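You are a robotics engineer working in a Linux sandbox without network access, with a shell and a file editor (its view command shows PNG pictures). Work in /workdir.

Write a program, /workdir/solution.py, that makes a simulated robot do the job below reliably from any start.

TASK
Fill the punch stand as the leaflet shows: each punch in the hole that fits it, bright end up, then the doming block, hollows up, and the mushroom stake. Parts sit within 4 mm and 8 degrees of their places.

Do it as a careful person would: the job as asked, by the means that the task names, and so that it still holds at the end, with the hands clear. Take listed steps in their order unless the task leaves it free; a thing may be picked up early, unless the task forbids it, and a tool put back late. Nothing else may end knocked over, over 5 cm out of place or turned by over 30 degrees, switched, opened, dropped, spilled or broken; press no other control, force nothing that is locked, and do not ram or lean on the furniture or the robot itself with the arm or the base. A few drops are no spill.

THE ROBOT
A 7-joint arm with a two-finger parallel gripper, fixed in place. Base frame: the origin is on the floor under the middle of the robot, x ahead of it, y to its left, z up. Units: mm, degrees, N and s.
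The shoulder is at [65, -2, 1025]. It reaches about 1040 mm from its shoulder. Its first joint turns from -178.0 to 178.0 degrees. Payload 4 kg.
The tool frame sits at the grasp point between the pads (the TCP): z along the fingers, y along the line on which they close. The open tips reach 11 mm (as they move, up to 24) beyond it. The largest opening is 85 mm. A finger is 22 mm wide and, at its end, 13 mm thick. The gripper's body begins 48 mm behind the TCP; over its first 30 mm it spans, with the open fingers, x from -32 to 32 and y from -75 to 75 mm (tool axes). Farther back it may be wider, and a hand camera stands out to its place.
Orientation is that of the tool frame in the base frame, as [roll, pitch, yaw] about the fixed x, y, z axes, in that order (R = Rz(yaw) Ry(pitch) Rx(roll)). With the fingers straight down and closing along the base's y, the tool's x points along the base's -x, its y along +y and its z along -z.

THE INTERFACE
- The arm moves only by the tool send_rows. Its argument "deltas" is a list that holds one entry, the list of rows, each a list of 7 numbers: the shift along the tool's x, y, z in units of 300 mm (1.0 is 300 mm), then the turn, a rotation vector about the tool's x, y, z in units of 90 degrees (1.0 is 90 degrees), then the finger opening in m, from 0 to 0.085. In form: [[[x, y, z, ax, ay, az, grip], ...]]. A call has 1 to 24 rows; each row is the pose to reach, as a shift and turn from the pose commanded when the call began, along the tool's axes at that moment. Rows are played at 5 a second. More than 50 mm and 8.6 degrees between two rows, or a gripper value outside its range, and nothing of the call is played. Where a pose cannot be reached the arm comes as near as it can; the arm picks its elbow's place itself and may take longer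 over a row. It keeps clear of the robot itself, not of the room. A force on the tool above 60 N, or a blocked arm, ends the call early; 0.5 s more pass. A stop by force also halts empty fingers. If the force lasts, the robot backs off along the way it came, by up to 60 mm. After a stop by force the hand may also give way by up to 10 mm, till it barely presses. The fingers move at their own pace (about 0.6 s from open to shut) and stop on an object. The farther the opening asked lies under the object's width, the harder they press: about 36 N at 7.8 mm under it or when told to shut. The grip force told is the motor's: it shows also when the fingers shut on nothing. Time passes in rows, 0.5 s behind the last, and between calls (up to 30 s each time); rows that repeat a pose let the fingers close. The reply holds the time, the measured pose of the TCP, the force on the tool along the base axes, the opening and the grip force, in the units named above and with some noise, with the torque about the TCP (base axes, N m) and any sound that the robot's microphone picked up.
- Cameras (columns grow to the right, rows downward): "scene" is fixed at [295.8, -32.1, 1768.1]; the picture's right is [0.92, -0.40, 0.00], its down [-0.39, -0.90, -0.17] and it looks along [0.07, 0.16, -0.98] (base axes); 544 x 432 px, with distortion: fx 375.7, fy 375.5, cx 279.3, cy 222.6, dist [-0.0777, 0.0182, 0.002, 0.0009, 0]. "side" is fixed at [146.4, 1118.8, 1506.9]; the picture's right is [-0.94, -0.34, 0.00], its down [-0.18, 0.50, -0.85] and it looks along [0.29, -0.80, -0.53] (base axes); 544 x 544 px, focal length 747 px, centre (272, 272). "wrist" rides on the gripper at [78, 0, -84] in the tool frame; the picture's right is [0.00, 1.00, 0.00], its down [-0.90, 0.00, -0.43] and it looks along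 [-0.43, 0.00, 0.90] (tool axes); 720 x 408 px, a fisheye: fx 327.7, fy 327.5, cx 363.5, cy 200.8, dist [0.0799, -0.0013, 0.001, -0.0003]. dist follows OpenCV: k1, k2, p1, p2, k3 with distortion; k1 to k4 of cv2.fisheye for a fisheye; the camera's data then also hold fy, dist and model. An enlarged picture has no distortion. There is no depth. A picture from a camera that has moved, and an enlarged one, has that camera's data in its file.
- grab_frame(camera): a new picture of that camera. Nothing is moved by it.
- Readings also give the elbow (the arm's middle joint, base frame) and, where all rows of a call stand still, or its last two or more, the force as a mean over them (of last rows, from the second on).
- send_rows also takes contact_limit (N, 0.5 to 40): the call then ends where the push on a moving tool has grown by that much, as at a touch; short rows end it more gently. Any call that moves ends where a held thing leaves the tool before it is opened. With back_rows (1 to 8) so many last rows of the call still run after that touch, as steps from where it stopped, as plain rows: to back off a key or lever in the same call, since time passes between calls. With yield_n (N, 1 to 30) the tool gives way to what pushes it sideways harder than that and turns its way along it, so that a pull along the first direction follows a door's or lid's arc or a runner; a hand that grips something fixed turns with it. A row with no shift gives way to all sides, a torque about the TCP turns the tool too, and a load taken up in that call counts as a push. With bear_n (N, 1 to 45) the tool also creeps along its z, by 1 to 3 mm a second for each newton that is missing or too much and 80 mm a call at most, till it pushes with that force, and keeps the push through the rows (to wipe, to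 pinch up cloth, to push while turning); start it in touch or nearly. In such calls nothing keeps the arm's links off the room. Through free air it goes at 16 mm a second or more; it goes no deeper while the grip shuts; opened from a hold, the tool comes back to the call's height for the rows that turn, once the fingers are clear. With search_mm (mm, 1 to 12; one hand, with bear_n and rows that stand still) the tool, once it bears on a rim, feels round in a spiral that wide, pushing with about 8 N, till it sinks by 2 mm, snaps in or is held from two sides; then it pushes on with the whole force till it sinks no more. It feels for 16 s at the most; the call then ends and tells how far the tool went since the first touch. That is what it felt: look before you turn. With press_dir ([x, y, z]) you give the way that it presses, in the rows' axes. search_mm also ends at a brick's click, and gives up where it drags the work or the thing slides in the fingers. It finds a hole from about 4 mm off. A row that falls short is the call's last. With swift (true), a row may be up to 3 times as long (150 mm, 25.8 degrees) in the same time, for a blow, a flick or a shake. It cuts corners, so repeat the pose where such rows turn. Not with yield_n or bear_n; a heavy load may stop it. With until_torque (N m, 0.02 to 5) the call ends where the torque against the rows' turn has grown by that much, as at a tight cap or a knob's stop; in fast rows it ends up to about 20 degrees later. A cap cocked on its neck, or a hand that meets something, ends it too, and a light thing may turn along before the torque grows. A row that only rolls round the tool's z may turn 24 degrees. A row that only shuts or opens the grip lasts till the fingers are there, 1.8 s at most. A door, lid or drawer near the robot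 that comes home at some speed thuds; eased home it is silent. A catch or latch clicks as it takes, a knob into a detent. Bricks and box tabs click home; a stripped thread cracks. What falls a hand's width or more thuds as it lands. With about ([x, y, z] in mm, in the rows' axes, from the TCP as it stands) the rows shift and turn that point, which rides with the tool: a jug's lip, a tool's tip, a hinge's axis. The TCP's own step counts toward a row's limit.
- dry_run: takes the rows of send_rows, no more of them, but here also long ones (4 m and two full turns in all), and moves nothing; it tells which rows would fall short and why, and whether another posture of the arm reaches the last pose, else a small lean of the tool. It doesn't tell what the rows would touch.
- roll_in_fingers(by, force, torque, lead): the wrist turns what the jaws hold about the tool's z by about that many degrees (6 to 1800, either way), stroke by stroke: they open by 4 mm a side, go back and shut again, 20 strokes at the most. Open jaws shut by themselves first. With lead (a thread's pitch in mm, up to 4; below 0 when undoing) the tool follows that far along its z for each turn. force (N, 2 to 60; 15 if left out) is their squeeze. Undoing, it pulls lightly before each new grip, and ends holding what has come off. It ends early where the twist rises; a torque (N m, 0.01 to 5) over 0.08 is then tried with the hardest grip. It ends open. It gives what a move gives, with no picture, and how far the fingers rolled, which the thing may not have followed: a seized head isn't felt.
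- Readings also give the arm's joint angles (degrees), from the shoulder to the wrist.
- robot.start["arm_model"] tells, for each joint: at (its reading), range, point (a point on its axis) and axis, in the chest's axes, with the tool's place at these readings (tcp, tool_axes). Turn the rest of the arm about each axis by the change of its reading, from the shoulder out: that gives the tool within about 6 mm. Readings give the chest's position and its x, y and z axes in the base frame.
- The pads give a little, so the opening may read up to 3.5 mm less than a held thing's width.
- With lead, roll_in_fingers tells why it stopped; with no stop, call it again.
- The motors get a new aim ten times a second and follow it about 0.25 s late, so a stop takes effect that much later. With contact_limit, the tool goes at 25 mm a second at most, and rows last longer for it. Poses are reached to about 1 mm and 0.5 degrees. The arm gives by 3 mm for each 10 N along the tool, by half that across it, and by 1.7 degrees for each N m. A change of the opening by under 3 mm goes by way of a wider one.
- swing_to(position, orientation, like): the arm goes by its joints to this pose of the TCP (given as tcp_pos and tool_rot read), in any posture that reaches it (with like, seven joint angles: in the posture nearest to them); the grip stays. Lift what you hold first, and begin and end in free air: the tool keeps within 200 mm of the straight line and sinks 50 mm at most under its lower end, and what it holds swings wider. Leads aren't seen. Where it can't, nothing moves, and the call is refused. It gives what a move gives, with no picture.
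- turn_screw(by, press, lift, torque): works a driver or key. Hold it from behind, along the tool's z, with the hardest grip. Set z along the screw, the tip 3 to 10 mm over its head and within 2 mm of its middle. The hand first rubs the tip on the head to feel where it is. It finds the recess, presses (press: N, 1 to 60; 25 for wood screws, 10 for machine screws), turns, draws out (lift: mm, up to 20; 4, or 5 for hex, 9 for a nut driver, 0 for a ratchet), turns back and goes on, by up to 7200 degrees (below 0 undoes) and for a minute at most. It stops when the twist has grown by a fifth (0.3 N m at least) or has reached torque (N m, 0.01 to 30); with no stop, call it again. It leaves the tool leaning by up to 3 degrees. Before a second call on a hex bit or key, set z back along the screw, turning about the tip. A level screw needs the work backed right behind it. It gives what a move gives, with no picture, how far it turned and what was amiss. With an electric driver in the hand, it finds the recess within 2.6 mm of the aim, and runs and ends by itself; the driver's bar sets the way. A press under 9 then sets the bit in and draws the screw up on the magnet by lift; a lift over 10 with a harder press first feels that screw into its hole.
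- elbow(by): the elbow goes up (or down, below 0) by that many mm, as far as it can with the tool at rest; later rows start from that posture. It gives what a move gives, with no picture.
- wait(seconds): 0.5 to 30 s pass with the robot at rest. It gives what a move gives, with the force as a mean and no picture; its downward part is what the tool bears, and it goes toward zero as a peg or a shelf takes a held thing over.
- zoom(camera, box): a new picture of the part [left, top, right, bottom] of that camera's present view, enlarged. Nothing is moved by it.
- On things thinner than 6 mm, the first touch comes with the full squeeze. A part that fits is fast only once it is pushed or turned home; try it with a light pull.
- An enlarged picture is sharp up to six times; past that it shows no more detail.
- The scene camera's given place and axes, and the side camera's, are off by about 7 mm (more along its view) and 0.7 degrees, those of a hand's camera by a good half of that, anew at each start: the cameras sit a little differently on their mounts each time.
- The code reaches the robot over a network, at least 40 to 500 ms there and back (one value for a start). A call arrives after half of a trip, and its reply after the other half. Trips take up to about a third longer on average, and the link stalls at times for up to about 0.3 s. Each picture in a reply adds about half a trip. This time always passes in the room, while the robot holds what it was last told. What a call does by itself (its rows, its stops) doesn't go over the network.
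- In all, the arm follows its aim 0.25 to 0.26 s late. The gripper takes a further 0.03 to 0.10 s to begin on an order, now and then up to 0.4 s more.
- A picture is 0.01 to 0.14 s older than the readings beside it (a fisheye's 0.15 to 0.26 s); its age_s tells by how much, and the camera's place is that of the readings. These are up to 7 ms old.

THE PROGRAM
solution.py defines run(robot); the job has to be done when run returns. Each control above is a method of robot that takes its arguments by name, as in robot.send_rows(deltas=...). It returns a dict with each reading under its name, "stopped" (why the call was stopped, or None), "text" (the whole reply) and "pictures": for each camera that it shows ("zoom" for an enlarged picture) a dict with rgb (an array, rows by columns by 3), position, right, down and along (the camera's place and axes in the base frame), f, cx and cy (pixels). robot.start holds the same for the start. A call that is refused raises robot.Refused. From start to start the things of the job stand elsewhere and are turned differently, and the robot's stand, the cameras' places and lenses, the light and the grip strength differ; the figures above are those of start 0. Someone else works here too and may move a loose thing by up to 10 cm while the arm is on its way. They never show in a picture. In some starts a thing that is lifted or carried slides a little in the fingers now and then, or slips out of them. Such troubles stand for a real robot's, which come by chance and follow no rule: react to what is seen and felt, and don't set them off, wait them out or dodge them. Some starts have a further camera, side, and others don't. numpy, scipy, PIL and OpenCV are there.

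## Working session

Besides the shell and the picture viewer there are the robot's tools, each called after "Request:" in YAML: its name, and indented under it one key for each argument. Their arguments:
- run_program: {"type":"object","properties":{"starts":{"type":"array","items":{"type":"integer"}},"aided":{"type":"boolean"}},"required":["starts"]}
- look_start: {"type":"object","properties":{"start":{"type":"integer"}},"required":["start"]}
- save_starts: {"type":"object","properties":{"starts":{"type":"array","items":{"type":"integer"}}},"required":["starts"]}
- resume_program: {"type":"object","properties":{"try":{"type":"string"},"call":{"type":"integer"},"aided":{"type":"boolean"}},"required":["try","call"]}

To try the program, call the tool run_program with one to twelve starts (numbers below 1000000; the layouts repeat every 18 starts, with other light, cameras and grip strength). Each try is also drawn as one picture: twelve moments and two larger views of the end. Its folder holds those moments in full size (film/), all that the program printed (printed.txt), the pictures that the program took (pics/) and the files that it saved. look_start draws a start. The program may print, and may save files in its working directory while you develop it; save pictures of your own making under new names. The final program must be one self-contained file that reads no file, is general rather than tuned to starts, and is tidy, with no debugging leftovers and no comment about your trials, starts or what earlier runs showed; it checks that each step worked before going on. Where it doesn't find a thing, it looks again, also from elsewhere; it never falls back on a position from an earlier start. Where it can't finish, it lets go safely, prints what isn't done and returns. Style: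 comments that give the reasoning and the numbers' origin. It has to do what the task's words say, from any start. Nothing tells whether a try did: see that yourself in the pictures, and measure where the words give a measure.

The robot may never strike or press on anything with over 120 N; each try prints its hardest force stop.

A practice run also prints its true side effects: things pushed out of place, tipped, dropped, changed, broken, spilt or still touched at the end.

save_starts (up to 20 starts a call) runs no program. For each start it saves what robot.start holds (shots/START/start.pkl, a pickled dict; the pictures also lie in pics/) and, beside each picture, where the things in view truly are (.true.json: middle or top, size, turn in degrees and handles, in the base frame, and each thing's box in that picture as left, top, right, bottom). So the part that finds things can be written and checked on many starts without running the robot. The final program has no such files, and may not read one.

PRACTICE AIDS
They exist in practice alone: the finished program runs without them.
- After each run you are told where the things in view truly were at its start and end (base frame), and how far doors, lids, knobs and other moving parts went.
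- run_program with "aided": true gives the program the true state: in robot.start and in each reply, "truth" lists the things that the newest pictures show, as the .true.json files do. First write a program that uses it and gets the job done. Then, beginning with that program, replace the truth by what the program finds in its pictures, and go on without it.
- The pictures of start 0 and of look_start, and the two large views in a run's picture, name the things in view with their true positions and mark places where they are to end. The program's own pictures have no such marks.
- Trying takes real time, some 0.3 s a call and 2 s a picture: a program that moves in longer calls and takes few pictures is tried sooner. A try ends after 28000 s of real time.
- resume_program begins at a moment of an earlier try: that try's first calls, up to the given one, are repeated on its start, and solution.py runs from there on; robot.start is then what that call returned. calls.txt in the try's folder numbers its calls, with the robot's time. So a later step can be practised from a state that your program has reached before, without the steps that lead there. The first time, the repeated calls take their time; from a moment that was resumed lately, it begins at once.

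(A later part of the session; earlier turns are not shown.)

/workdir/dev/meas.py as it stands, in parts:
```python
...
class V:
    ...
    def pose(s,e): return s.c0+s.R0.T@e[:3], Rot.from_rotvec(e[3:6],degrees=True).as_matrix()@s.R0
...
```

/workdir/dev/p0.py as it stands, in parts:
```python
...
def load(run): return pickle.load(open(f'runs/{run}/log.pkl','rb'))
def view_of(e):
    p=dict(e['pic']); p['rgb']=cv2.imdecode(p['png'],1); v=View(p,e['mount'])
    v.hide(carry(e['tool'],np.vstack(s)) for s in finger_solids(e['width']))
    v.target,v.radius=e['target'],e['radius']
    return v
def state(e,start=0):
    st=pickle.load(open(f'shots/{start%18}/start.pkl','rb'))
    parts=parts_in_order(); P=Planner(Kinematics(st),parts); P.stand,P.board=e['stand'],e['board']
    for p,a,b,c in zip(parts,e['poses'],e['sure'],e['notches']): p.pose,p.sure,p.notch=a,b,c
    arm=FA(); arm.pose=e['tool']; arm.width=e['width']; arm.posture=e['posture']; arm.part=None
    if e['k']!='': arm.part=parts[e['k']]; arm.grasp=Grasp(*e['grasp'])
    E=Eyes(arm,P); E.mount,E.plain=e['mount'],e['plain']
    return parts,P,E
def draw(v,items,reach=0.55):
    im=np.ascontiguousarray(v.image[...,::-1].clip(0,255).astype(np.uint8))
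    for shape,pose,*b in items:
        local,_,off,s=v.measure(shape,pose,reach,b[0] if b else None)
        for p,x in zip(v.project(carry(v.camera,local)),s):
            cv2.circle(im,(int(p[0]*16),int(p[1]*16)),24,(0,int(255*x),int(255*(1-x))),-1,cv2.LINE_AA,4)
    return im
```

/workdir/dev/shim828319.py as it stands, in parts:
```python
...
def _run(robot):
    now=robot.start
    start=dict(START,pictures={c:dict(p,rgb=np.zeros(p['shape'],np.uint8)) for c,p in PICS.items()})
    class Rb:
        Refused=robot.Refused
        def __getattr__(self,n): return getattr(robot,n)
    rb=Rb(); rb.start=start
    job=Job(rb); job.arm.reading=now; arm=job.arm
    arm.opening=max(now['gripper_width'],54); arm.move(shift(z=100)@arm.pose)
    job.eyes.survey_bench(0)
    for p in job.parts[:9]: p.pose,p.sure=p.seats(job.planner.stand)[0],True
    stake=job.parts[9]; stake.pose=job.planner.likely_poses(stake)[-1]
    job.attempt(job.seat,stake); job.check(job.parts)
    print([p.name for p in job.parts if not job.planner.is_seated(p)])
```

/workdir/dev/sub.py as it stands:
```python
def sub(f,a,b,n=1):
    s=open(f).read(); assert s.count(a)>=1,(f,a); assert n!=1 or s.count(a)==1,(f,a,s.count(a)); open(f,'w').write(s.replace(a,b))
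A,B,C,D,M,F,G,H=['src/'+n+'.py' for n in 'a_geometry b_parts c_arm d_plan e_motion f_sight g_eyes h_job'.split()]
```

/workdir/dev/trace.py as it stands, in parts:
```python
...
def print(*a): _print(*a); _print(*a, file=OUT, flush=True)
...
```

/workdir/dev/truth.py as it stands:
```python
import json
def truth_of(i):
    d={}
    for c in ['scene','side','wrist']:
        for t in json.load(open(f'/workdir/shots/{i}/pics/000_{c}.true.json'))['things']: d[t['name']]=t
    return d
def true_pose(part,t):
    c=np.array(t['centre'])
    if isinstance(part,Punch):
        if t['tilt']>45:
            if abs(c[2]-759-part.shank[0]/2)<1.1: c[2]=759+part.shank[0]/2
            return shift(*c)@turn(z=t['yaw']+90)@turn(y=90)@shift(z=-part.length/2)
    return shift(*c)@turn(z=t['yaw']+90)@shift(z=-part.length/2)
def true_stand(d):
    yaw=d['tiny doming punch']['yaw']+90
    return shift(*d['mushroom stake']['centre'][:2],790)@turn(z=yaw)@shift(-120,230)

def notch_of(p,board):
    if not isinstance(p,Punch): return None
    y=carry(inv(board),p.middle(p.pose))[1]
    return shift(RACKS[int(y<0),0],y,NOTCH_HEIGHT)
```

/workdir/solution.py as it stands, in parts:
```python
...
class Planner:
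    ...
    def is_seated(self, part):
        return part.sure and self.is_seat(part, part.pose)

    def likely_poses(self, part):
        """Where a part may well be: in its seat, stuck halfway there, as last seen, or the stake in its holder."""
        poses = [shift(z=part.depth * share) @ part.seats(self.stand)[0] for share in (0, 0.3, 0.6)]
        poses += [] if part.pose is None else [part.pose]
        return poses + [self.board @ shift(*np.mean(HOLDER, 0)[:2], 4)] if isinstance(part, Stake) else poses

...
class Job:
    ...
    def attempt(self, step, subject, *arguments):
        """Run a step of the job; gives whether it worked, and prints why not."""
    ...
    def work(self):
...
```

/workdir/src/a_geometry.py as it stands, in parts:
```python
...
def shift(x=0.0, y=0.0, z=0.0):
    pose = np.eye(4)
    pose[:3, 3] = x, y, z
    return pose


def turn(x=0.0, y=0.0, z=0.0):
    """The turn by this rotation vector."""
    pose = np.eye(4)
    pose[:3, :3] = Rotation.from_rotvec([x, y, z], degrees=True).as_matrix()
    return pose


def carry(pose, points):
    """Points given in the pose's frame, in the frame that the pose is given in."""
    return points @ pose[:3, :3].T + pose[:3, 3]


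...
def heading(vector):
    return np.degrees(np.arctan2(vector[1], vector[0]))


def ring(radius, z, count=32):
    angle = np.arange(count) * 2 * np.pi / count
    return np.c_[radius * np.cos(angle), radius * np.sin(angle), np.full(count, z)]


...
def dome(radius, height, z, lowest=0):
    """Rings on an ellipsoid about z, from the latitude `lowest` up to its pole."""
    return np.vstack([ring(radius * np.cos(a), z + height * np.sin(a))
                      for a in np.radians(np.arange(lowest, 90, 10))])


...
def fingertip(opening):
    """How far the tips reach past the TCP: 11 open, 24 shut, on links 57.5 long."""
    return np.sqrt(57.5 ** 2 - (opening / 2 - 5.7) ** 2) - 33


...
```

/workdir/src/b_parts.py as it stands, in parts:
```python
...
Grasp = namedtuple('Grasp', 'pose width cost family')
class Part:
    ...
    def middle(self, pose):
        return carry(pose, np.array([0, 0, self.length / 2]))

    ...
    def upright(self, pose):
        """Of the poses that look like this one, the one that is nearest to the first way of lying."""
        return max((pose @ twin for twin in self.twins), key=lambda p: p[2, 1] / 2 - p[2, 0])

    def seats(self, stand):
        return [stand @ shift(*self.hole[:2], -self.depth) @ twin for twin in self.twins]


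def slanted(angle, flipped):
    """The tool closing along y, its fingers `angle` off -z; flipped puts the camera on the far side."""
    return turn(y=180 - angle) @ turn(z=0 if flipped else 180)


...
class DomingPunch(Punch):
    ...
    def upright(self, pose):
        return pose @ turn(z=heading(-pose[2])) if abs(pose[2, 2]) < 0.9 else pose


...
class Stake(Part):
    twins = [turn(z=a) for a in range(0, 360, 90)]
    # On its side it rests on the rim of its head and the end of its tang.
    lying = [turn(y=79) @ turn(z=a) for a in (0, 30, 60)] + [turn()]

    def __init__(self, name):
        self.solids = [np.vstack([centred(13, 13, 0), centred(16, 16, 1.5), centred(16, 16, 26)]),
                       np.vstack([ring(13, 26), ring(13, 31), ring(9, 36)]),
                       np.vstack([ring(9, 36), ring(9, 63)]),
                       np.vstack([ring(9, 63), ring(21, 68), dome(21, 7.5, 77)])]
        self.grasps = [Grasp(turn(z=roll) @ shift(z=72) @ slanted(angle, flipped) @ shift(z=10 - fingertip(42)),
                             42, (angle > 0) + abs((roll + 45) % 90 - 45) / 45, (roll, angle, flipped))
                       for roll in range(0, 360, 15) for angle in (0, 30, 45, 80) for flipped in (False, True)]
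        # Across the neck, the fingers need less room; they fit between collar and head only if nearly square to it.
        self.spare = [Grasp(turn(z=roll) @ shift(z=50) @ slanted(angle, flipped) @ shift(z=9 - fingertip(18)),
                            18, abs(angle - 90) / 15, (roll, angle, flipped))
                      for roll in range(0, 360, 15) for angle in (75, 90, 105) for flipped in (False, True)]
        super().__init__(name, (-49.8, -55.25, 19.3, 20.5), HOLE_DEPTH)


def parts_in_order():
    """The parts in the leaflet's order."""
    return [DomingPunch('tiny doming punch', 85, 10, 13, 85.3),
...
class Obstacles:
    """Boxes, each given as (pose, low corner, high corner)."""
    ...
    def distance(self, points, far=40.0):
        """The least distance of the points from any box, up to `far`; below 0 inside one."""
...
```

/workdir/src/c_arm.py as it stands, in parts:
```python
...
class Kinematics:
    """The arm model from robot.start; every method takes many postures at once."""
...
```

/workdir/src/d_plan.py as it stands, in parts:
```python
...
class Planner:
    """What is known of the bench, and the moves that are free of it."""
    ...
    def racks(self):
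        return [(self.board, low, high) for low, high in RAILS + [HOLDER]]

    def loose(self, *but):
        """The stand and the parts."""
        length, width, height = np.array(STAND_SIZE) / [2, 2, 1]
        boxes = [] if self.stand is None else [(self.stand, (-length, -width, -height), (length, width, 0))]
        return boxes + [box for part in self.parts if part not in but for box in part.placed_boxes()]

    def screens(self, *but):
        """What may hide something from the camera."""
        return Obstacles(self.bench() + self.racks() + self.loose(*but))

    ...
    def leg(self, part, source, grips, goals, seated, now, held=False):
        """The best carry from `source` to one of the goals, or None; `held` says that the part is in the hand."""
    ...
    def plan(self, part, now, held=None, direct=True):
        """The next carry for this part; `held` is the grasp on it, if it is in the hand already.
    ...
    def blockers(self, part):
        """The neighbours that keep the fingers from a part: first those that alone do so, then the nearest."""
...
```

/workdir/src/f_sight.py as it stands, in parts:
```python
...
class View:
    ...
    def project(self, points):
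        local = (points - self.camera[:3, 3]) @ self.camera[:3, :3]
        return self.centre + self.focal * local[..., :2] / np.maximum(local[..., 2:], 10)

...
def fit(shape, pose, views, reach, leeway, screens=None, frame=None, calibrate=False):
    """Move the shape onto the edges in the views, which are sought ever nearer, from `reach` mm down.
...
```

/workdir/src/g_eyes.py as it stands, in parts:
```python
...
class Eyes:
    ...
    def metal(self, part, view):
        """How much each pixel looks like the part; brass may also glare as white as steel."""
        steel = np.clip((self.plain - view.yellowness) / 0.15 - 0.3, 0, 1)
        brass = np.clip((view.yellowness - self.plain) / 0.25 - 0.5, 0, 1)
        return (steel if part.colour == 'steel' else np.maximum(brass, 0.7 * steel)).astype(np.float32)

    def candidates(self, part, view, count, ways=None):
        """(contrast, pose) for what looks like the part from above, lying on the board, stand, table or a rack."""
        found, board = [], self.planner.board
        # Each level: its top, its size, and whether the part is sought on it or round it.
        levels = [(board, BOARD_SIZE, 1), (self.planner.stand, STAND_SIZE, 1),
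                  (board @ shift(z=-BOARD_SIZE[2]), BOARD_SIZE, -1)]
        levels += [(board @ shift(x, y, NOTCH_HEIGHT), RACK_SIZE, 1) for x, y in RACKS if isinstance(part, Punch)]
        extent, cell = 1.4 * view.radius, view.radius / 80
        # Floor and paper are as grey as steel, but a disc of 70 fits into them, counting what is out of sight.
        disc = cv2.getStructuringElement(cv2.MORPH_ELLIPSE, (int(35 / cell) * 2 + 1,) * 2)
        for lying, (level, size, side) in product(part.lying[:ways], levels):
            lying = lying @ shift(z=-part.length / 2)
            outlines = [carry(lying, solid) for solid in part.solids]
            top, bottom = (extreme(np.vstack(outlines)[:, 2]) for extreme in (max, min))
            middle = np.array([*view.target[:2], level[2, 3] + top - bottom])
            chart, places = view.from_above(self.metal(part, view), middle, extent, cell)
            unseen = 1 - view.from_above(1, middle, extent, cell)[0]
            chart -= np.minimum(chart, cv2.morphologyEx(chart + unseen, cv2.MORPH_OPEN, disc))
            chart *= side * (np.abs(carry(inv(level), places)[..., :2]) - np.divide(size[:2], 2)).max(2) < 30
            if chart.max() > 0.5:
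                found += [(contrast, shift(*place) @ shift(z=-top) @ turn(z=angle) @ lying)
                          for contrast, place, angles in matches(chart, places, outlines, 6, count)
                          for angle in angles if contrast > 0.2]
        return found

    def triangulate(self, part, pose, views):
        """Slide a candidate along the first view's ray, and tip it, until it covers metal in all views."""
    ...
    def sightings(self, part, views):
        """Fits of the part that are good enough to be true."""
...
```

```bash
cd /workdir && export OMP_NUM_THREADS=1 OPENBLAS_NUM_THREADS=1 && python3 - <<'E'
exec(open('dev/sub.py').read())
sub(B,'''    # On its side it rests on the rim of its head and the end of its tang.
    lying = [turn(y=79) @ turn(z=a) for a in (0, 30, 60)] + [turn()]
''','''    # On its side it rests on the rim of its head and the end of its tang.  It can also stand on either end.
    lying = [turn(y=79) @ turn(z=a) for a in (0, 30, 60)] + [turn(), turn(y=180)]
''')
sub(B,'''        self.grasps = [Grasp(turn(z=roll) @ shift(z=72) @ slanted(angle, flipped) @ shift(z=10 - fingertip(42)),
                             42, (angle > 0) + abs((roll + 45) % 90 - 45) / 45, (roll, angle, flipped))
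                       for roll in range(0, 360, 15) for angle in (0, 30, 45, 80) for flipped in (False, True)]
''','''        # The rim of its head is best held in the middle of the pads, 18 behind their tips.
        self.grasps = [Grasp(turn(z=roll) @ shift(z=72) @ slanted(angle, flipped) @ shift(z=past - fingertip(42)), 42,
                             (angle > 0) + abs((roll + 45) % 90 - 45) / 45 + (18 - past) / 16, (roll, angle, flipped))
                       for roll in range(0, 360, 15) for angle in (0, 30, 45, 80)
                       for flipped in (False, True) for past in (18, 10)]
''')
sub(B,'''for angle in (75, 90, 105) for flipped in (False, True)]
''','''for angle in (75, 90, 105) for flipped in (False, True)]
        # Standing on its head it is taken by the tang, with the pads' corners short of the collar.
        self.spare += [Grasp(turn(z=roll) @ shift(z=11) @ slanted(angle, flipped) @ shift(z=7 - fingertip(16)),
                             16, 1, (roll, angle, flipped))
                       for roll in range(0, 360, 90) for angle in (120, 135) for flipped in (False, True)]
''')
E
cat > dev/l2.py <<'E'
exec(open('dev/p0.py').read())
L=load('020_start828319'); tiles=[]
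for n in (10,12,16,18,20,30):
    parts,P,E=state(L[n],828319); p=parts[9]; vs=[view_of(L[n]),view_of(L[n+1])]
    t=time.time(); ms=sorted(E.sightings(p,vs),key=lambda m:-m.score)
    print(n,[(round(m.score),round(m.quality,2),round(m.support),p.middle(m.pose),m.pose[:3,2].round(2),round(heading(m.pose[:3,0]))) for m in ms[:3]],round(time.time()-t))
    if n in (10,18): tiles+=[cv2.resize(draw(v,[(p,ms[0].pose)] if ms else []),(600,600)) for v in vs]
cv2.imwrite('/tmp/l.png',np.vstack([np.hstack(tiles[:2]),np.hstack(tiles[2:])]))
E
python3 dev/l2.py
```

```text
10 [] 4
12 [] 9
16 [] 5
18 [] 10
20 [] 6
30 [] 5
```

View /tmp/l.png

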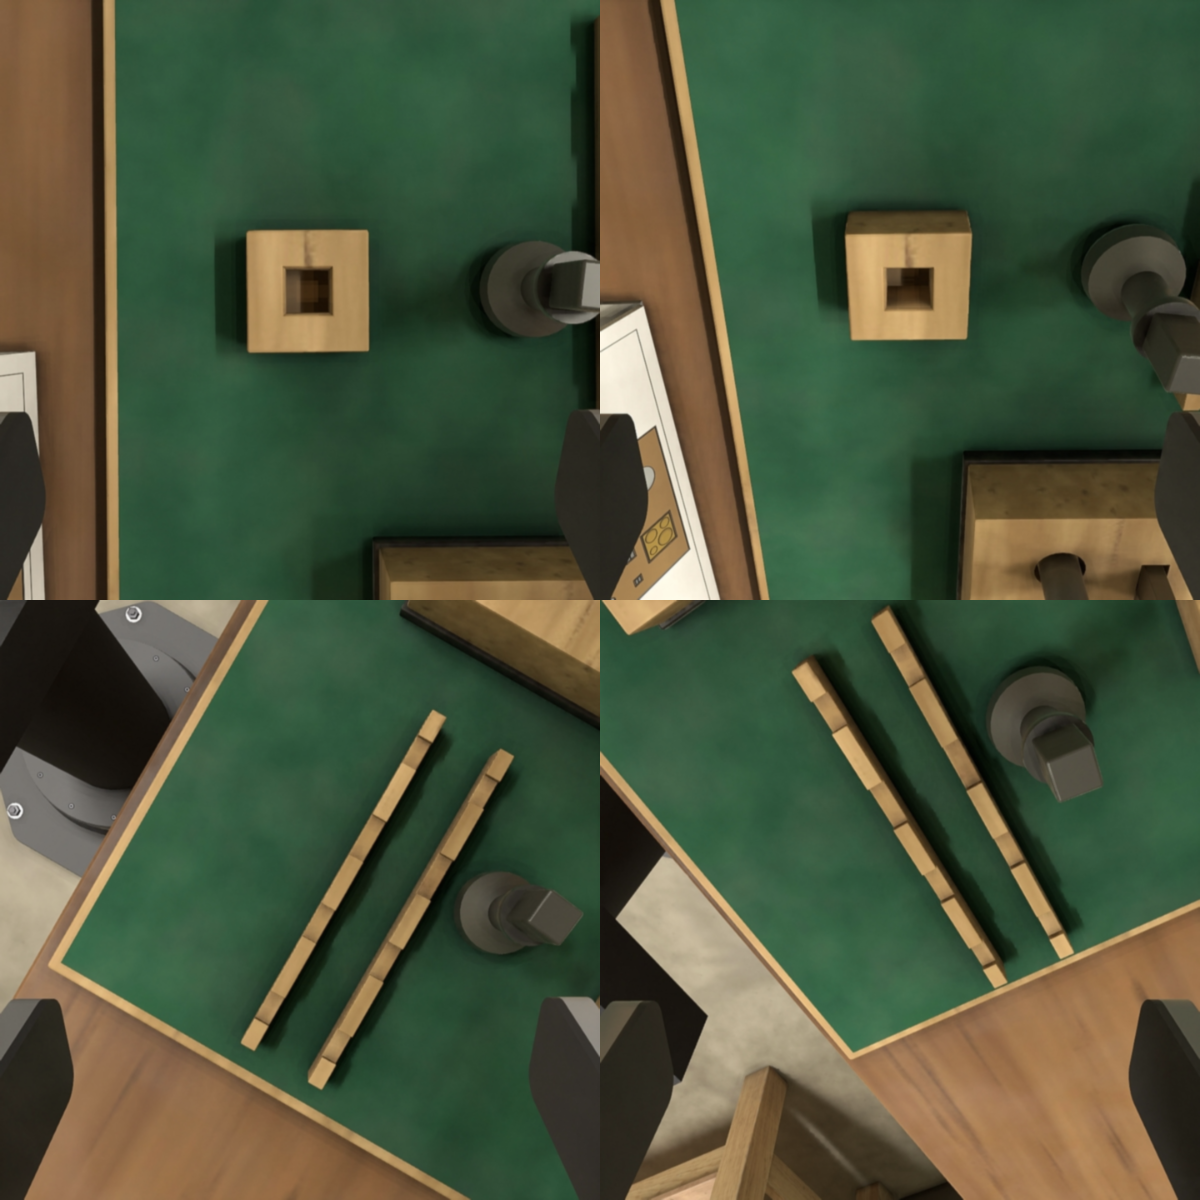

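```bash
cd /workdir && export OMP_NUM_THREADS=1 OPENBLAS_NUM_THREADS=1 && python3 - <<'E'
exec(open('dev/sub.py').read())
sub(G,'''            top, bottom = (extreme(np.vstack(outlines)[:, 2]) for extreme in (max, min))
''','''            # The outline shows at the height of the outer third, which is low for the stake on its head.
            heights, spans = np.vstack(outlines)[:, 2], norm(np.vstack(outlines)[:, :2], axis=1)
            top, bottom = heights[spans > spans.max() * 2 / 3].max(), heights.min()
''')
sub(B,'''    twins = [turn(z=a) for a in range(0, 360, 90)]
    # On its side''','''    twins = [turn(z=a) for a in range(0, 360, 90)]
    doubles = [turn(z=a) for a in (22, 45, 68)]
    # On its side''')
E
python3 dev/l2.py; python3 - <<'E'
exec(open('dev/p0.py').read())
for p in parts_in_order():
    for l in p.lying:
        q=np.vstack([carry(l@shift(z=-p.length/2),s) for s in p.solids]); sp=norm(q[:,:2],axis=1); d=q[:,2].max()-q[sp>sp.max()*2/3,2].max()
        if d>0.01: print(p.name,round(d,1))
E
```

```text
10 [(60, np.float64(0.77), 54, array([451.9, -27.3, 787. ]), array([ 0.,  0., -1.]), -91), (60, np.float64(0.77), 54, array([451.9, -27.3, 787. ]), array([ 0.,  0., -1.]), -1), (60, np.float64(0.76), 54, array([451.9, -27.3, 787. ]), array([ 0.,  0., -1.]), -92)] 4
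12 [] 9
16 [] 5
18 [] 6
20 [] 4
30 [] 6
mushroom stake 2.6
mushroom stake 68.0
```

View /tmp/l.png

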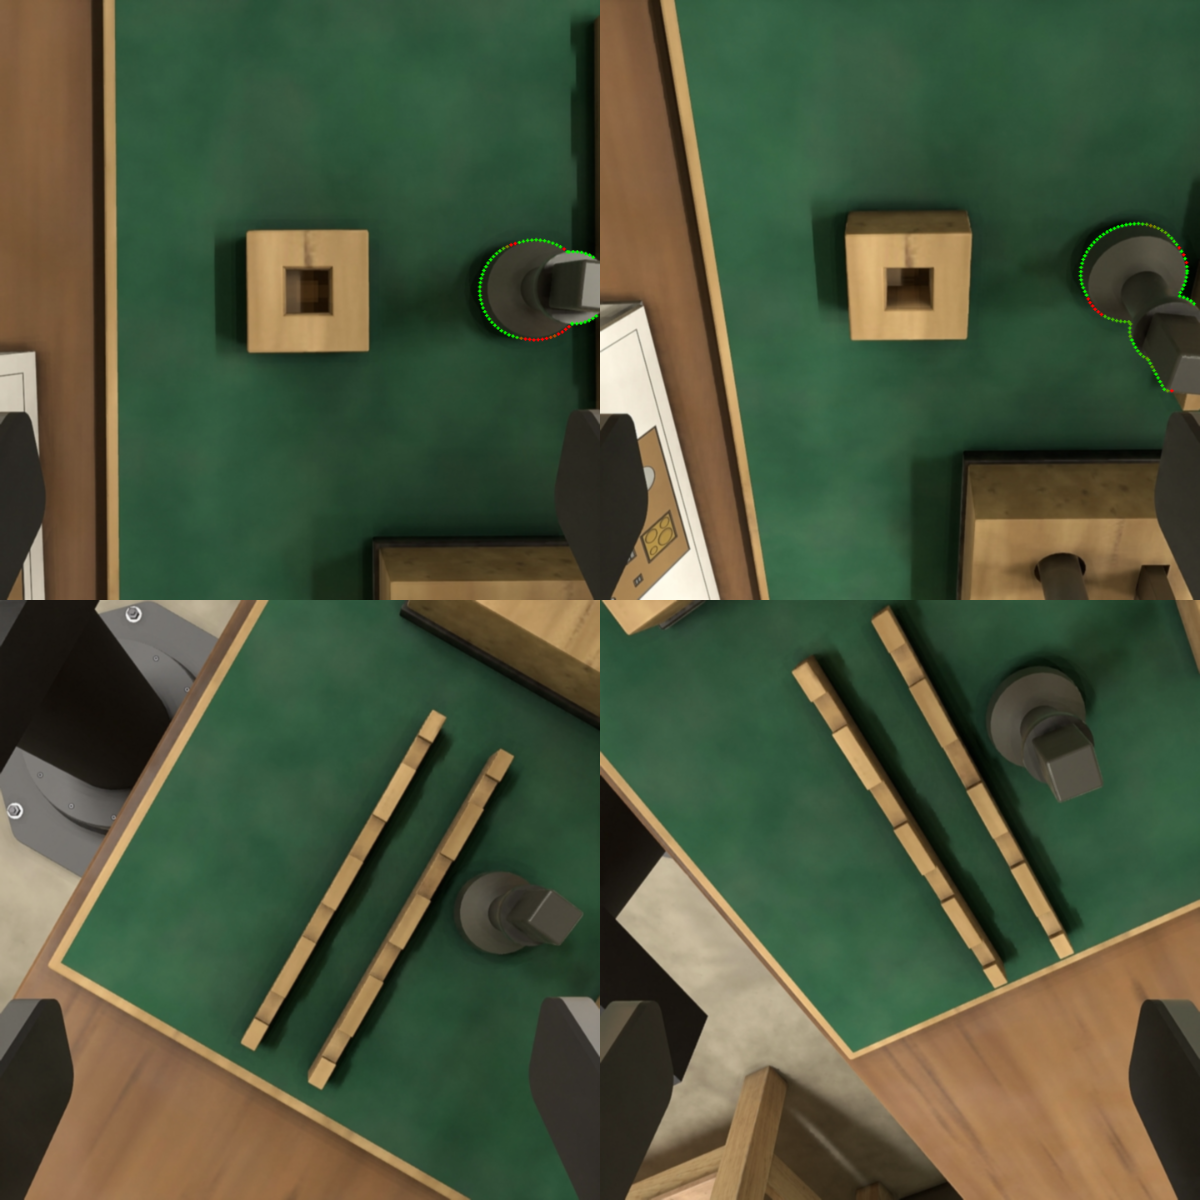

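```bash
cd /workdir && export OMP_NUM_THREADS=1 OPENBLAS_NUM_THREADS=1 && cat > dev/l3.py <<'E'
exec(open('dev/p0.py').read())
L=load('020_start828319'); n=18
parts,P,E=state(L[n],828319); p=parts[9]; vs=[view_of(L[n]),view_of(L[n+1])]; sc=P.screens(p)
T=np.array([452,-28,787.])
for a in range(0,90,15):
    m=fit(p,shift(*T)@turn(z=a)@turn(y=180)@shift(z=-p.length/2),vs,4,(5,5,5,6,6,9),sc); print(a,round(m.score),round(m.quality,2),round(m.support),p.middle(m.pose),round(heading(m.pose[:3,0])))
for c,pose in E.candidates(p,vs[0],3):
    if norm(p.middle(pose)-T)<40 and pose[2,2]<-.9:
        out=[]
        for g in (pose,E.triangulate(p,pose,vs)):
            m=fit(p,g,vs,4,(5,5,5,6,6,9),sc); out+=[p.middle(g)-T,round(m.score),round(m.quality,2)]
        print(round(c,2),round(heading(pose[:3,0])),*out)
cv2.imwrite('/tmp/l.png',np.hstack([cv2.resize(E.metal(p,v)*255,(600,600)) for v in vs]))
E
python3 dev/l3.py
```

```text
0 43 0.62 54 [452.8 -27.9 788.6] 173
15 44 0.63 53 [452.8 -27.9 788.6] 174
30 34 0.58 50 [452.9 -28.3 786.4] -161
45 29 0.55 50 [452.9 -28.2 786.3] -132
60 43 0.62 54 [452.8 -27.9 788.6] -98
75 44 0.62 54 [452.8 -27.9 788.6] -98
0.52 -96 [-1.2  0.8 -0.1] 43 0.62 [-1.2  0.8 -0.1] 43 0.62
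0.52 -6 [-1.2  0.8 -0.1] 43 0.62 [-1.2  0.8 -0.1] 43 0.62
0.52 84 [-1.2  0.8 -0.1] 43 0.62 [-1.2  0.8 -0.1] 43 0.62
0.52 174 [-1.2  0.8 -0.1] 43 0.62 [-1.2  0.8 -0.1] 43 0.62
0.34 -108 [21.5  9.6 -0.1] -41 0.16 [ 7.9  3.1 35.9] -43 0.14
0.34 -18 [21.5  9.6 -0.1] -41 0.16 [ 7.9  3.1 35.9] -43 0.14
0.34 72 [21.5  9.6 -0.1] -41 0.16 [ 7.9  3.1 35.9] -43 0.14
0.34 162 [21.5  9.6 -0.1] -41 0.16 [ 7.9  3.1 35.9] -43 0.14[ WARN:0@3.907] global loadsave.cpp:1063 imwrite_ Unsupported depth image for selected encoder is fallbacked to CV_8U.
```

View /tmp/l.png

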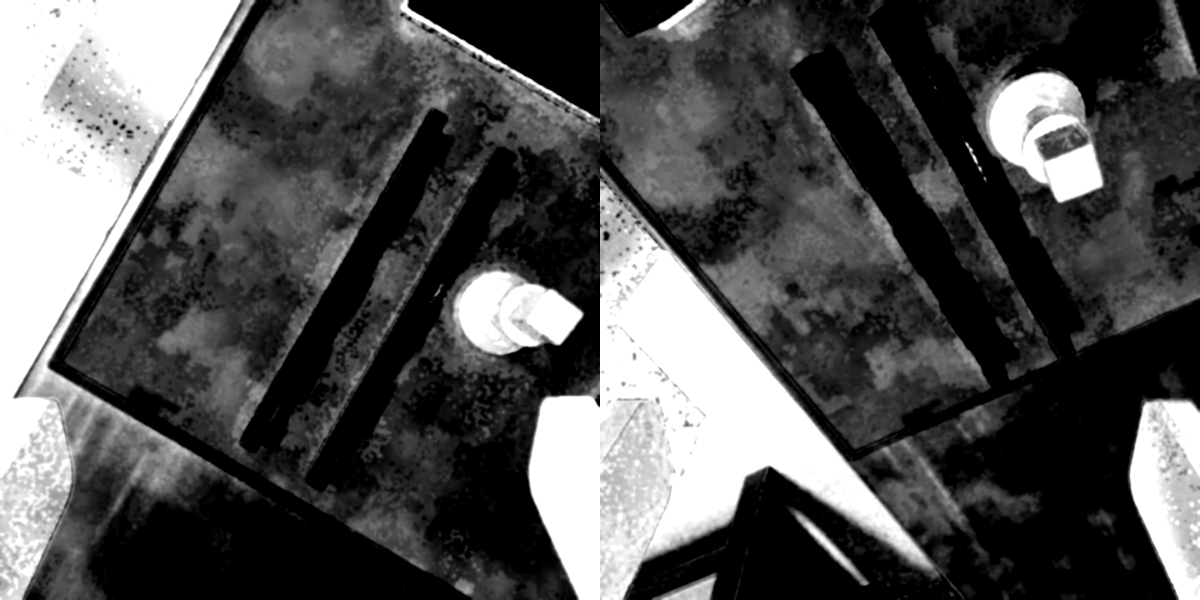

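```bash
cd /workdir && export OMP_NUM_THREADS=1 OPENBLAS_NUM_THREADS=1 && cat > dev/l3.py <<'E'
exec(open('dev/p0.py').read())
L=load('020_start828319'); n=18
parts,P,E=state(L[n],828319); p=parts[9]; vs=[view_of(L[n]),view_of(L[n+1])]; sc=P.screens(p)
T=np.array([452,-28,787.])
m=fit(p,shift(*T)@turn(z=0)@turn(y=180)@shift(z=-p.length/2),vs,4,(5,5,5,6,6,9),sc)
def crop(v,pose):
    c=v.project(p.middle(pose)).astype(int); im=draw(v,[(p,pose,sc)]); im=np.pad(im,((200,200),(200,200),(0,0)))[c[1]+90:c[1]+310,c[0]+90:c[0]+310]; return cv2.resize(cv2.convertScaleAbs(im,alpha=1.8),(600,600),interpolation=cv2.INTER_CUBIC)
al=[fit(p,m.pose,[v],2,(2,2,2,2,2,3),sc) for v in vs]; print([(round(a.quality,2),p.middle(a.pose)) for a in al])
cv2.imwrite('/tmp/l.png',np.vstack([np.hstack([crop(v,m.pose) for v in vs]),np.hstack([crop(v,a.pose) for v,a in zip(vs,al)])]))
E
python3 dev/l3.py
```

```text
[(np.float64(0.68), array([453. , -28.1, 788. ])), (np.float64(0.69), array([452.9, -28.2, 787.5]))]
```

View /tmp/l.png

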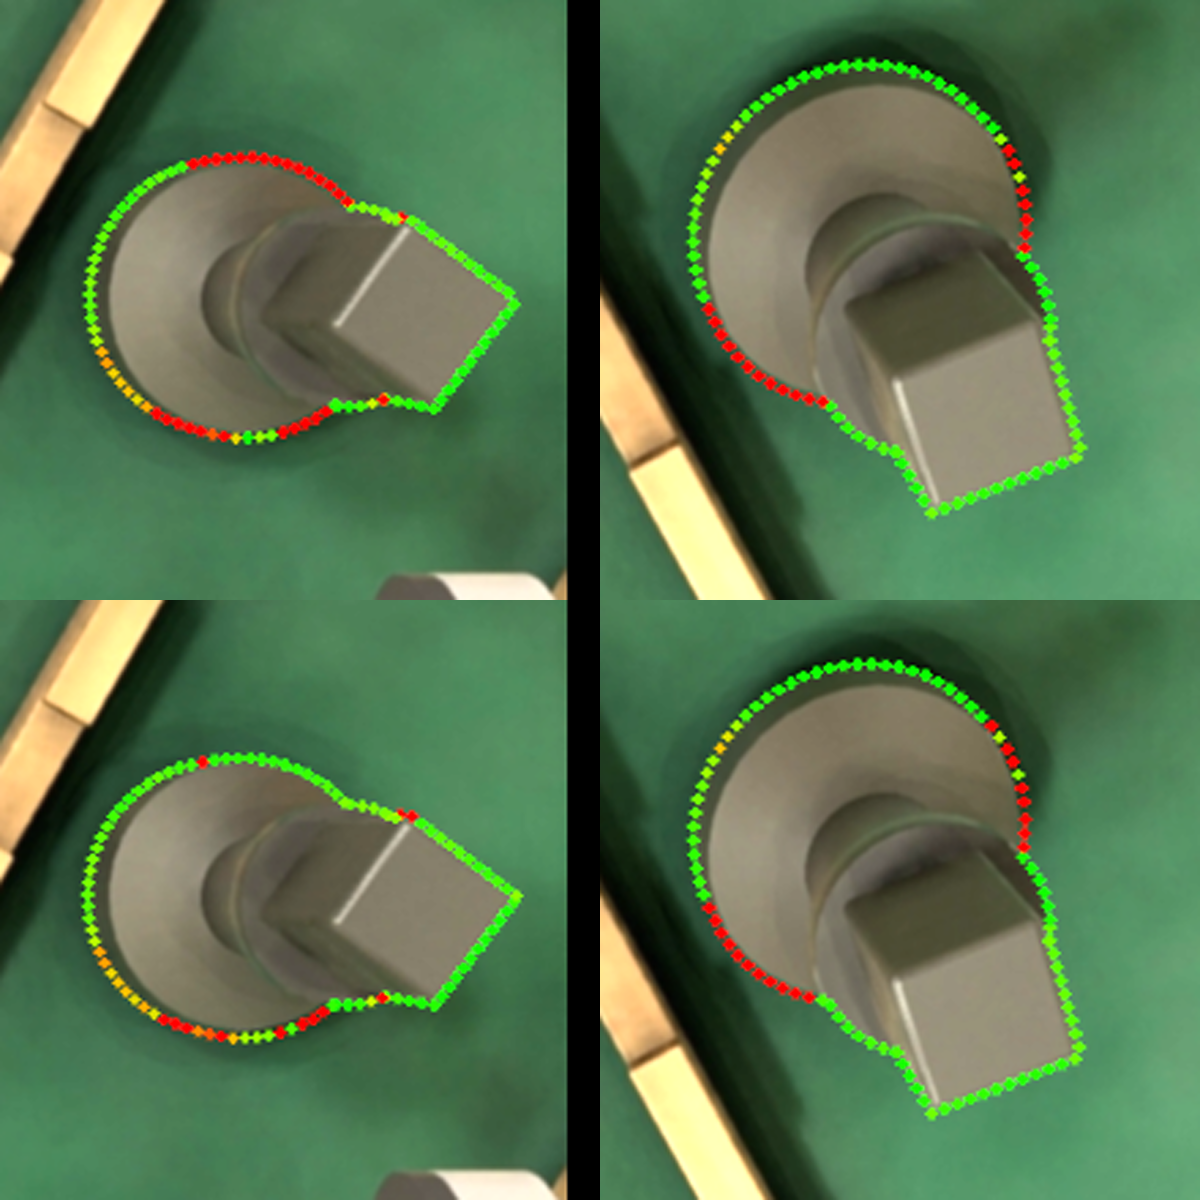

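```bash
cd /workdir && export OMP_NUM_THREADS=1 OPENBLAS_NUM_THREADS=1 && ls runs/*/log.pkl | tr '\n' ' ' && cat > dev/l4.py <<'E'
exec(open('dev/p0.py').read())
L=load('020_start828319'); sets=[]
T=np.array([452,-28,787.]); down=shift(*T)@turn(z=-7)@turn(y=180)@shift(z=-42.25)
for n in (10,18):
    parts,P,E=state(L[n],828319); sets.append((down,[view_of(L[n]),view_of(L[n+1])],P.screens(parts[9])))
parts,P,E=state(L[9],828319); sets.append((parts[9].pose,[view_of(L[7]),view_of(L[8])],P.screens(parts[9])))
for run in ('012_start71','012_start57'):
    L=load(run); parts,P,E=state(L[-2],0); sets.append((parts[9].seats(P.stand)[0],[view_of(L[-3]),view_of(L[-2])],P.screens(parts[9])))
    e=[e for e in L if e['k']==9][0]; parts,P,E=state(e,0); sets.append((parts[9].pose,[view_of(e)],P.screens(parts[9])))
p=parts[9]
def ev(x):
    r1,z1,r2,z2,h=x; p.solids[3]=np.vstack([ring(9,63),ring(r1,z1),dome(r2,h,z2)])
    return np.array([fit(p,pose,vs,2,(2,2,2,2,2,3),sc).quality for pose,vs,sc in sets])
x=np.array([21,68,21,77,7.5]); q=ev(x); print(x,q*100)
for step in (1,.5):
  for rep in range(2):
    for i in range(5):
        for s in (1,-1):
            while True:
                y=x.copy(); y[i]+=s*step*(0.4 if i in(0,2) else 1); r=ev(y)
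                if r.sum()>q.sum()+.003: x,q=y,r
                else: break
    print(x,q*100,flush=True)
E
python3 dev/l4.py
```

```text
runs/003_start11/log.pkl runs/006_start0/log.pkl runs/006_start8/log.pkl runs/008_start22/log.pkl runs/010_start37/log.pkl runs/010_start38/log.pkl runs/010_start41/log.pkl runs/010_start46/log.pkl runs/010_start49/log.pkl runs/010_start50/log.pkl runs/011_start49/log.pkl runs/011_start54/log.pkl runs/011_start57/log.pkl runs/011_start58/log.pkl runs/011_start61/log.pkl runs/011_start62/log.pkl runs/012_start57/log.pkl runs/012_start58/log.pkl runs/012_start67/log.pkl runs/012_start71/log.pkl runs/012_start72/log.pkl runs/012_start77/log.pkl runs/016_start251103/log.pkl runs/016_start473333/log.pkl runs/018_start13/log.pkl runs/018_start15/log.pkl runs/018_start8/log.pkl runs/020_start828319/log.pkl [21.  68.  21.  77.   7.5] [72.8 62.3 85.6 68.2 93.4 63.8 96. ]
[20.2 68.  21.  77.   8.5] [87.7 80.5 90.5 83.7 93.2 82.9 96. ]
[20.2 68.  21.  77.   8.5] [87.7 80.5 90.5 83.7 93.2 82.9 96. ]
[20.2 68.  21.  77.   8.5] [87.7 80.5 90.5 83.7 93.2 82.9 96. ]
[20.2 68.  21.  77.   8.5] [87.7 80.5 90.5 83.7 93.2 82.9 96. ]
```

```bash
cd /workdir && export OMP_NUM_THREADS=1 OPENBLAS_NUM_THREADS=1 && python3 - <<'E'
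exec(open('dev/sub.py').read())
sub(B,"ring(21, 68), dome(21, 7.5, 77)","ring(20.2, 68), dome(21, 8.5, 77)")
import json
print([t for t in json.load(open('shots/828319/pics/000_scene.true.json')) if 'stake' in str(t)] if isinstance(json.load(open('shots/828319/pics/000_scene.true.json')),list) else json.load(open('shots/828319/pics/000_scene.true.json')).keys())
E
python3 dev/l2.py
cat > dev/k8.py <<'E'
# the stake at random places, in each of its ways of lying: does planning get it seated?
import pickle,time,sys
for f in 'a_geometry b_parts c_arm d_plan'.split(): exec(open(f'src/{f}.py').read())
exec(open('dev/truth.py').read())
np.set_printoptions(precision=0,suppress=True,linewidth=170)
for seed in range(int(sys.argv[1]),int(sys.argv[2])):
    R=np.random.default_rng(seed); i=seed%18; k=9
    st=pickle.load(open(f'shots/{i}/start.pkl','rb')); K=Kinematics(st); d=truth_of(i)
    parts=parts_in_order(); P=Planner(K,parts); P.stand=true_stand(d); P.board=P.stand@shift(25,0,-45)
    for p in parts: p.pose=true_pose(p,d[p.name]); p.notch=notch_of(p,P.board); p.sure=True
    for p in parts[:k]: p.pose=p.seats(P.stand)[0]
    p=parts[k]; home=p.middle(p.pose); things=Obstacles(P.racks()+P.loose(p)); mode=sys.argv[3]
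    pose=p.pose; b=carry(inv(P.board),home)
    while mode!='home':
        xy=home[:2]+R.uniform(-130,130,2); b=carry(inv(P.board),np.r_[xy,0])
        ly=p.lying[4] if mode=='head' else turn(y=79)@turn(z=R.uniform(0,90))
        pose=shift(*xy,0)@turn(z=R.uniform(0,360))@ly@shift(z=-p.length/2)
        pose=shift(z=P.board[2,3]-carry(pose,np.vstack(p.solids))[:,2].min())@pose
        if abs(b[0])<170 and abs(b[1])<355 and things.distance(carry(pose,p.points))>0.5: break
    def noisy(p,pose): return p.upright(pose@shift(z=p.length/2)@shift(*R.normal(0,.6,3))@turn(*R.normal(0,.6,3))@shift(z=-p.length/2))
    p.pose=noisy(p,pose); now=np.array(st['joint angles']); out=[]; t=time.time()
    for n in range(6):
        try: leg=P.plan(p,now)
        except Setback as e: out.append('FAIL '+str([o.name[:6] for o in P.blockers(p)])); break
        out.append(('seat' if leg.seated else 'rest')+'%.1f %s'%(leg.grasp.cost,leg.grasp.family))
        if leg.seated: break
        p.pose=noisy(p,leg.goal)
    print(seed,'L',i,b[:2],'gap %.0f'%things.distance(carry(pose,p.points)),*out,'%.0fs'%(time.time()-t),flush=True)
E
(python3 dev/k8.py 0 18 home; python3 dev/k8.py 0 18 side) > /tmp/a.txt & python3 dev/k8.py 0 18 head > /tmp/b.txt; wait; cat /tmp/a.txt /tmp/b.txt
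```

```text
dict_keys(['time_s', 'things'])
10 [(76, np.float64(0.87), 62, array([452.1, -27.5, 787.5]), array([-0.,  0., -1.]), -175), (76, np.float64(0.87), 62, array([452.1, -27.5, 787.5]), array([-0.,  0., -1.]), -175), (76, np.float64(0.87), 62, array([452.1, -27.5, 787.5]), array([-0.,  0., -1.]), -85)] 5
12 [] 9
16 [] 5
18 [(79, np.float64(0.81), 72, array([452.9, -27.9, 787.9]), array([-0.,  0., -1.]), -97), (79, np.float64(0.81), 72, array([452.9, -27.9, 787.9]), array([-0.,  0., -1.]), -97), (79, np.float64(0.81), 72, array([452.9, -27.9, 787.9]), array([-0.,  0., -1.]), -7)] 6
20 [] 4
30 [] 6
0 L 0 [  95. -230.] gap -10 seat0.0 (0, 0, True) 1s
1 L 1 [  95. -230.] gap -10 seat0.0 (270, 0, False) 0s
2 L 2 [  95. -230.] gap -10 seat0.0 (90, 0, True) 1s
3 L 3 [  95. -230.] gap -10 seat0.0 (0, 0, True) 1s
4 L 4 [  95. -230.] gap -10 seat0.0 (90, 0, False) 1s
5 L 5 [  95. -230.] gap -10 seat0.0 (0, 0, False) 1s
6 L 6 [  95. -230.] gap -10 seat0.0 (180, 0, True) 1s
7 L 7 [  95. -230.] gap -10 seat0.0 (0, 0, True) 1s
8 L 8 [  95. -230.] gap -10 seat0.0 (180, 0, False) 1s
9 L 9 [  95. -230.] gap -10 seat0.0 (180, 0, True) 0s
10 L 10 [  95. -230.] gap -10 seat1.0 (90, 30, True) 1s
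11 L 11 [  95. -230.] gap -10 seat0.0 (0, 0, True) 0s
12 L 12 [  95. -230.] gap -10 seat0.0 (180, 0, True) 1s
13 L 13 [  95. -230.] gap -10 seat0.0 (180, 0, True) 1s
14 L 14 [  95. -230.] gap -10 seat0.0 (270, 0, False) 1s
15 L 15 [  95. -230.] gap -10 seat0.0 (90, 0, True) 1s
16 L 16 [  95. -230.] gap -10 seat0.0 (0, 0, False) 1s
17 L 17 [  95. -230.] gap -10 seat0.0 (0, 0, True) 1s
0 L 0 [ 131. -290.] gap 24 rest1.0 (0, 80, False) seat1.5 (0, 30, True) 1s
1 L 1 [  46. -250.] gap 2 seat1.8 (15, 45, True) 0s
2 L 2 [  33. -282.] gap 3 rest1.5 (0, 80, False) seat1.5 (0, 30, True) 1s
3 L 3 [ 156. -330.] gap 40 seat2.2 (330, 30, False) 1s
4 L 4 [ 148. -115.] gap 40 rest1.0 (285, 75, False, 'spare') seat1.5 (0, 30, False) 2s
5 L 5 [ 109. -289.] gap 9 rest0.0 (0, 90, False, 'spare') seat1.0 (0, 30, True) 1s
6 L 6 [ 142. -328.] gap 36 rest0.0 (0, 90, False, 'spare') seat1.5 (0, 30, True) 1s
7 L 7 [ 128. -127.] gap 37 seat1.8 (285, 45, False) 0s
8 L 8 [  32. -206.] gap 16 seat2.2 (300, 45, True) 0s
9 L 9 [ 151. -122.] gap 40 rest0.0 (0, 90, False, 'spare') seat1.5 (0, 30, True) 1s
10 L 10 [  30. -299.] gap 23 FAIL [] 1s
11 L 11 [ 140. -307.] gap 13 seat1.8 (15, 45, True) 0s
12 L 12 [  56. -300.] gap 2 rest1.0 (285, 75, False, 'spare') seat1.0 (0, 30, False) 2s
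13 L 13 [ 100. -330.] gap 40 seat1.8 (15, 45, True) 0s
14 L 14 [  16. -165.] gap 2 seat2.2 (300, 45, True) 0s
15 L 15 [ 145. -148.] gap 37 rest1.8 (345, 80, True) seat1.5 (0, 30, True) 1s
16 L 16 [ 127. -354.] gap 40 rest0.0 (0, 90, False, 'spare') seat1.5 (0, 30, True) 1s
17 L 17 [  21. -260.] gap 7 seat2.5 (315, 30, True) 0s
0 L 0 [ 131. -290.] gap 18 rest1.0 (90, 120, True, 'spare') seat1.5 (0, 30, True) 2s
1 L 1 [  98. -113.] gap 4 rest1.0 (270, 120, False, 'spare') seat1.5 (0, 30, True) 1s
2 L 2 [  33. -282.] gap 27 rest1.0 (270, 120, True, 'spare') seat1.5 (0, 45, True) 1s
3 L 3 [ 116. -336.] gap 40 rest1.0 (0, 120, False, 'spare') seat1.5 (0, 30, True) 2s
4 L 4 [ 106. -125.] gap 21 rest1.0 (180, 120, False, 'spare') seat1.5 (0, 30, True) 1s
5 L 5 [  39. -346.] gap 40 rest1.0 (180, 120, True, 'spare') seat1.5 (0, 45, True) 1s
6 L 6 [ 140. -274.] gap 8 rest1.0 (0, 120, False, 'spare') seat1.5 (0, 30, True) 1s
7 L 7 [ 128. -127.] gap 38 rest1.0 (0, 120, False, 'spare') rest1.0 (0, 80, False) seat1.5 (0, 30, True) 1s
8 L 8 [  90. -297.] gap 22 rest1.0 (180, 120, True, 'spare') rest1.0 (0, 80, False) seat1.5 (0, 30, True) 2s
9 L 9 [ 167. -174.] gap 33 rest1.0 (90, 120, True, 'spare') seat1.5 (0, 30, True) 1s
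10 L 10 [  33. -163.] gap 21 rest1.0 (180, 120, False, 'spare') rest1.0 (0, 105, True, 'spare') seat1.5 (0, 45, True) 1s
11 L 11 [  -2. -230.] gap 2 rest1.0 (0, 120, False, 'spare') seat1.0 (0, 30, True) 2s
12 L 12 [  12. -269.] gap 21 rest1.0 (90, 120, True, 'spare') rest1.0 (0, 80, False) seat1.5 (0, 30, True) 2s
13 L 13 [  33. -340.] gap 39 rest1.0 (90, 120, True, 'spare') seat1.5 (0, 30, True) 1s
14 L 14 [ 135. -138.] gap 40 rest1.0 (90, 120, False, 'spare') seat1.5 (0, 30, True) 1s
15 L 15 [ 145. -148.] gap 37 rest1.0 (90, 120, False, 'spare') seat1.0 (0, 30, True) 1s
16 L 16 [   5. -180.] gap 12 rest1.0 (0, 120, False, 'spare') seat1.5 (0, 45, False) 1s
17 L 17 [  61. -304.] gap 25 rest1.0 (0, 120, True, 'spare') seat1.5 (0, 30, True) 2s
```

```bash
cd /workdir && grep -n " 12[23][0-9]\.[0-9] s" runs/020_start828319/calls.txt; head -3 runs/020_start828319/calls.txt; python3 - <<'E'
s=open('dev/shim828319.py').read()
a=s.index("    for p in job.parts[:9]")
s=s[:a]+'''    for p in job.parts[:8]: p.pose,p.sure=p.seats(job.planner.stand)[0],True
    stake,block=job.parts[9],job.parts[8]
    job.attempt(job.eyes.find,stake,[stake.middle(job.planner.likely_poses(stake)[-1])])
    job.attempt(job.eyes.find,block,[carry(job.planner.board,np.array([20,330,0])),block.middle(block.seats(job.planner.stand)[0])])
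    job.survey=lambda swivel: None; job.punches=[]
    job.work()
    print([p.name for p in job.parts if not job.planner.is_seated(p)])
'''
open('dev/shim828319.py','w').write(s)
E
cat src/*.py dev/trace.py dev/shim828319.py > solution.py; python3 -c "import solution"
```

```text
567:567 1221.1 s send_rows
568:568 1223.4 s send_rows
569:569 1226.0 s send_rows
570:570 1229.3 s send_rows
571:571 1231.7 s swing_to
572:572 1233.6 s send_rows
573:573 1234.8 s wait
574:574 1235.1 s zoom
575:575 1238.8 s swing_to
1 0.8 s zoom
2 4.7 s swing_to
3 5.9 s wait
```

Request:
resume_program:
  try: "020_start828319"
  call: 574
  aided: true

```text
start 828319: the program ran to its end; ended at 1233 s after 2 calls; force stops 0; side effects: none; picture: runs/021_start828319/film.png
truly, at the start (base frame, mm): medium doming punch middle [407.0, 528.0, 767.0], turned -90.0 degrees; narrow liner middle [394.0, 481.0, 763.0], turned 90.0 degrees; broad planisher middle [402.0, 433.0, 763.0], turned -90.0 degrees; tiny doming punch middle [403.0, 384.0, 764.0], turned -90.0 degrees; wide liner middle [402.0, 19.0, 765.0], turned -90.0 degrees; big doming punch middle [389.0, -31.0, 769.0], turned 90.0 degrees; slim planisher middle [400.0, -77.0, 762.0], turned -90.0 degrees; small doming punch middle [389.0, -126.0, 765.0], turned 90.0 degrees; doming block middle [459.0, 599.0, 743.0], turned 5.0 degrees; mushroom stake middle [547.0, -28.0, 791.0], turned -90.0 degrees; punch stand middle [427.0, 202.0, 767.0], turned -90.0 degrees; green work board middle [452.0, 202.0, 749.0], turned -90.0 degrees; leaflet middle [760.0, 212.0, 863.0], turned -88.0 degrees
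truly, at the end (base frame, mm): medium doming punch middle [474.0, 178.0, 810.0], turned 1.0 degrees; narrow liner middle [428.0, 293.0, 806.0], turned -90.0 degrees; broad planisher middle [428.0, 127.0, 809.0], turned -90.0 degrees; tiny doming punch middle [474.0, 287.0, 806.0], turned -119.0 degrees; wide liner middle [428.0, 243.0, 809.0], turned -90.0 degrees; big doming punch middle [474.0, 118.0, 813.0], turned -21.0 degrees; slim planisher middle [427.0, 187.0, 806.0], turned -90.0 degrees; small doming punch middle [474.0, 234.0, 808.0], turned 17.0 degrees; doming block middle [470.0, 538.0, 758.0], turned -27.0 degrees; mushroom stake middle [552.0, 41.0, 761.0], turned -118.0 degrees; punch stand middle [427.0, 202.0, 767.0], turned -90.0 degrees; green work board middle [452.0, 202.0, 749.0], turned -90.0 degrees; leaflet middle [760.0, 212.0, 863.0], turned -88.0 degrees
Traceback (most recent call last):
  File "solution.py", line 843, in call
    self.reading = getattr(self.robot, control)(**arguments)
                   ~~~~~~~~~~~~~~~~~~~~~~~~~~~~^^^^^^^^^^^^^
Refused: 0.0853 is not a number from 0 to 0.085

The above exception was the direct cause of the following exception:

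Traceback (most recent call last):
  File "solution.py", line 1699, in run
    try: _run(robot)
         ~~~~^^^^^^^
  File "solution.py", line 1721, in _run
    arm.opening=max(now['gripper_width'],54); arm.move(shift(z=100)@arm.pose)
                                              ~~~~~~~~^^^^^^^^^^^^^^^^^^^^^^^
  File "solution.py", line 861, in move
    return self.call('send_rows', deltas=[rows], **options)
           ~~~~~~~~~^^^^^^^^^^^^^^^^^^^^^^^^^^^^^^^^^^^^^^^
  File "solution.py", line 1623, in <lambda>
    setattr(cls, name, lambda self, *a, **k: f(old, self, *a, **k))
                                             ~^^^^^^^^^^^^^^^^^^^^
  File "solution.py", line 1684, in _
    try: r = old(self, control, **k)
             ~~~^^^^^^^^^^^^^^^^^^^^
  File "solution.py", line 845, in call
    raise Refusal(f'{control} was refused ({refusal})') from refusal
<run_path>.Refusal: send_rows was refused (0.0853 is not a number from 0 to 0.085)

matmul: Input operand 0 does not have enough dimensions (has 0, gufunc core with signature (n?,k),(k,m?)->(n?,m?) requires 1)
```

```bash
cd /workdir && sed -i "s/arm.opening=max(now\['gripper_width'\],54); arm.move(shift(z=100)@arm.pose)/arm.opening=85/" dev/shim828319.py && cat src/*.py dev/trace.py dev/shim828319.py > solution.py; python3 -c "import solution"
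```

```text
(no output)
```

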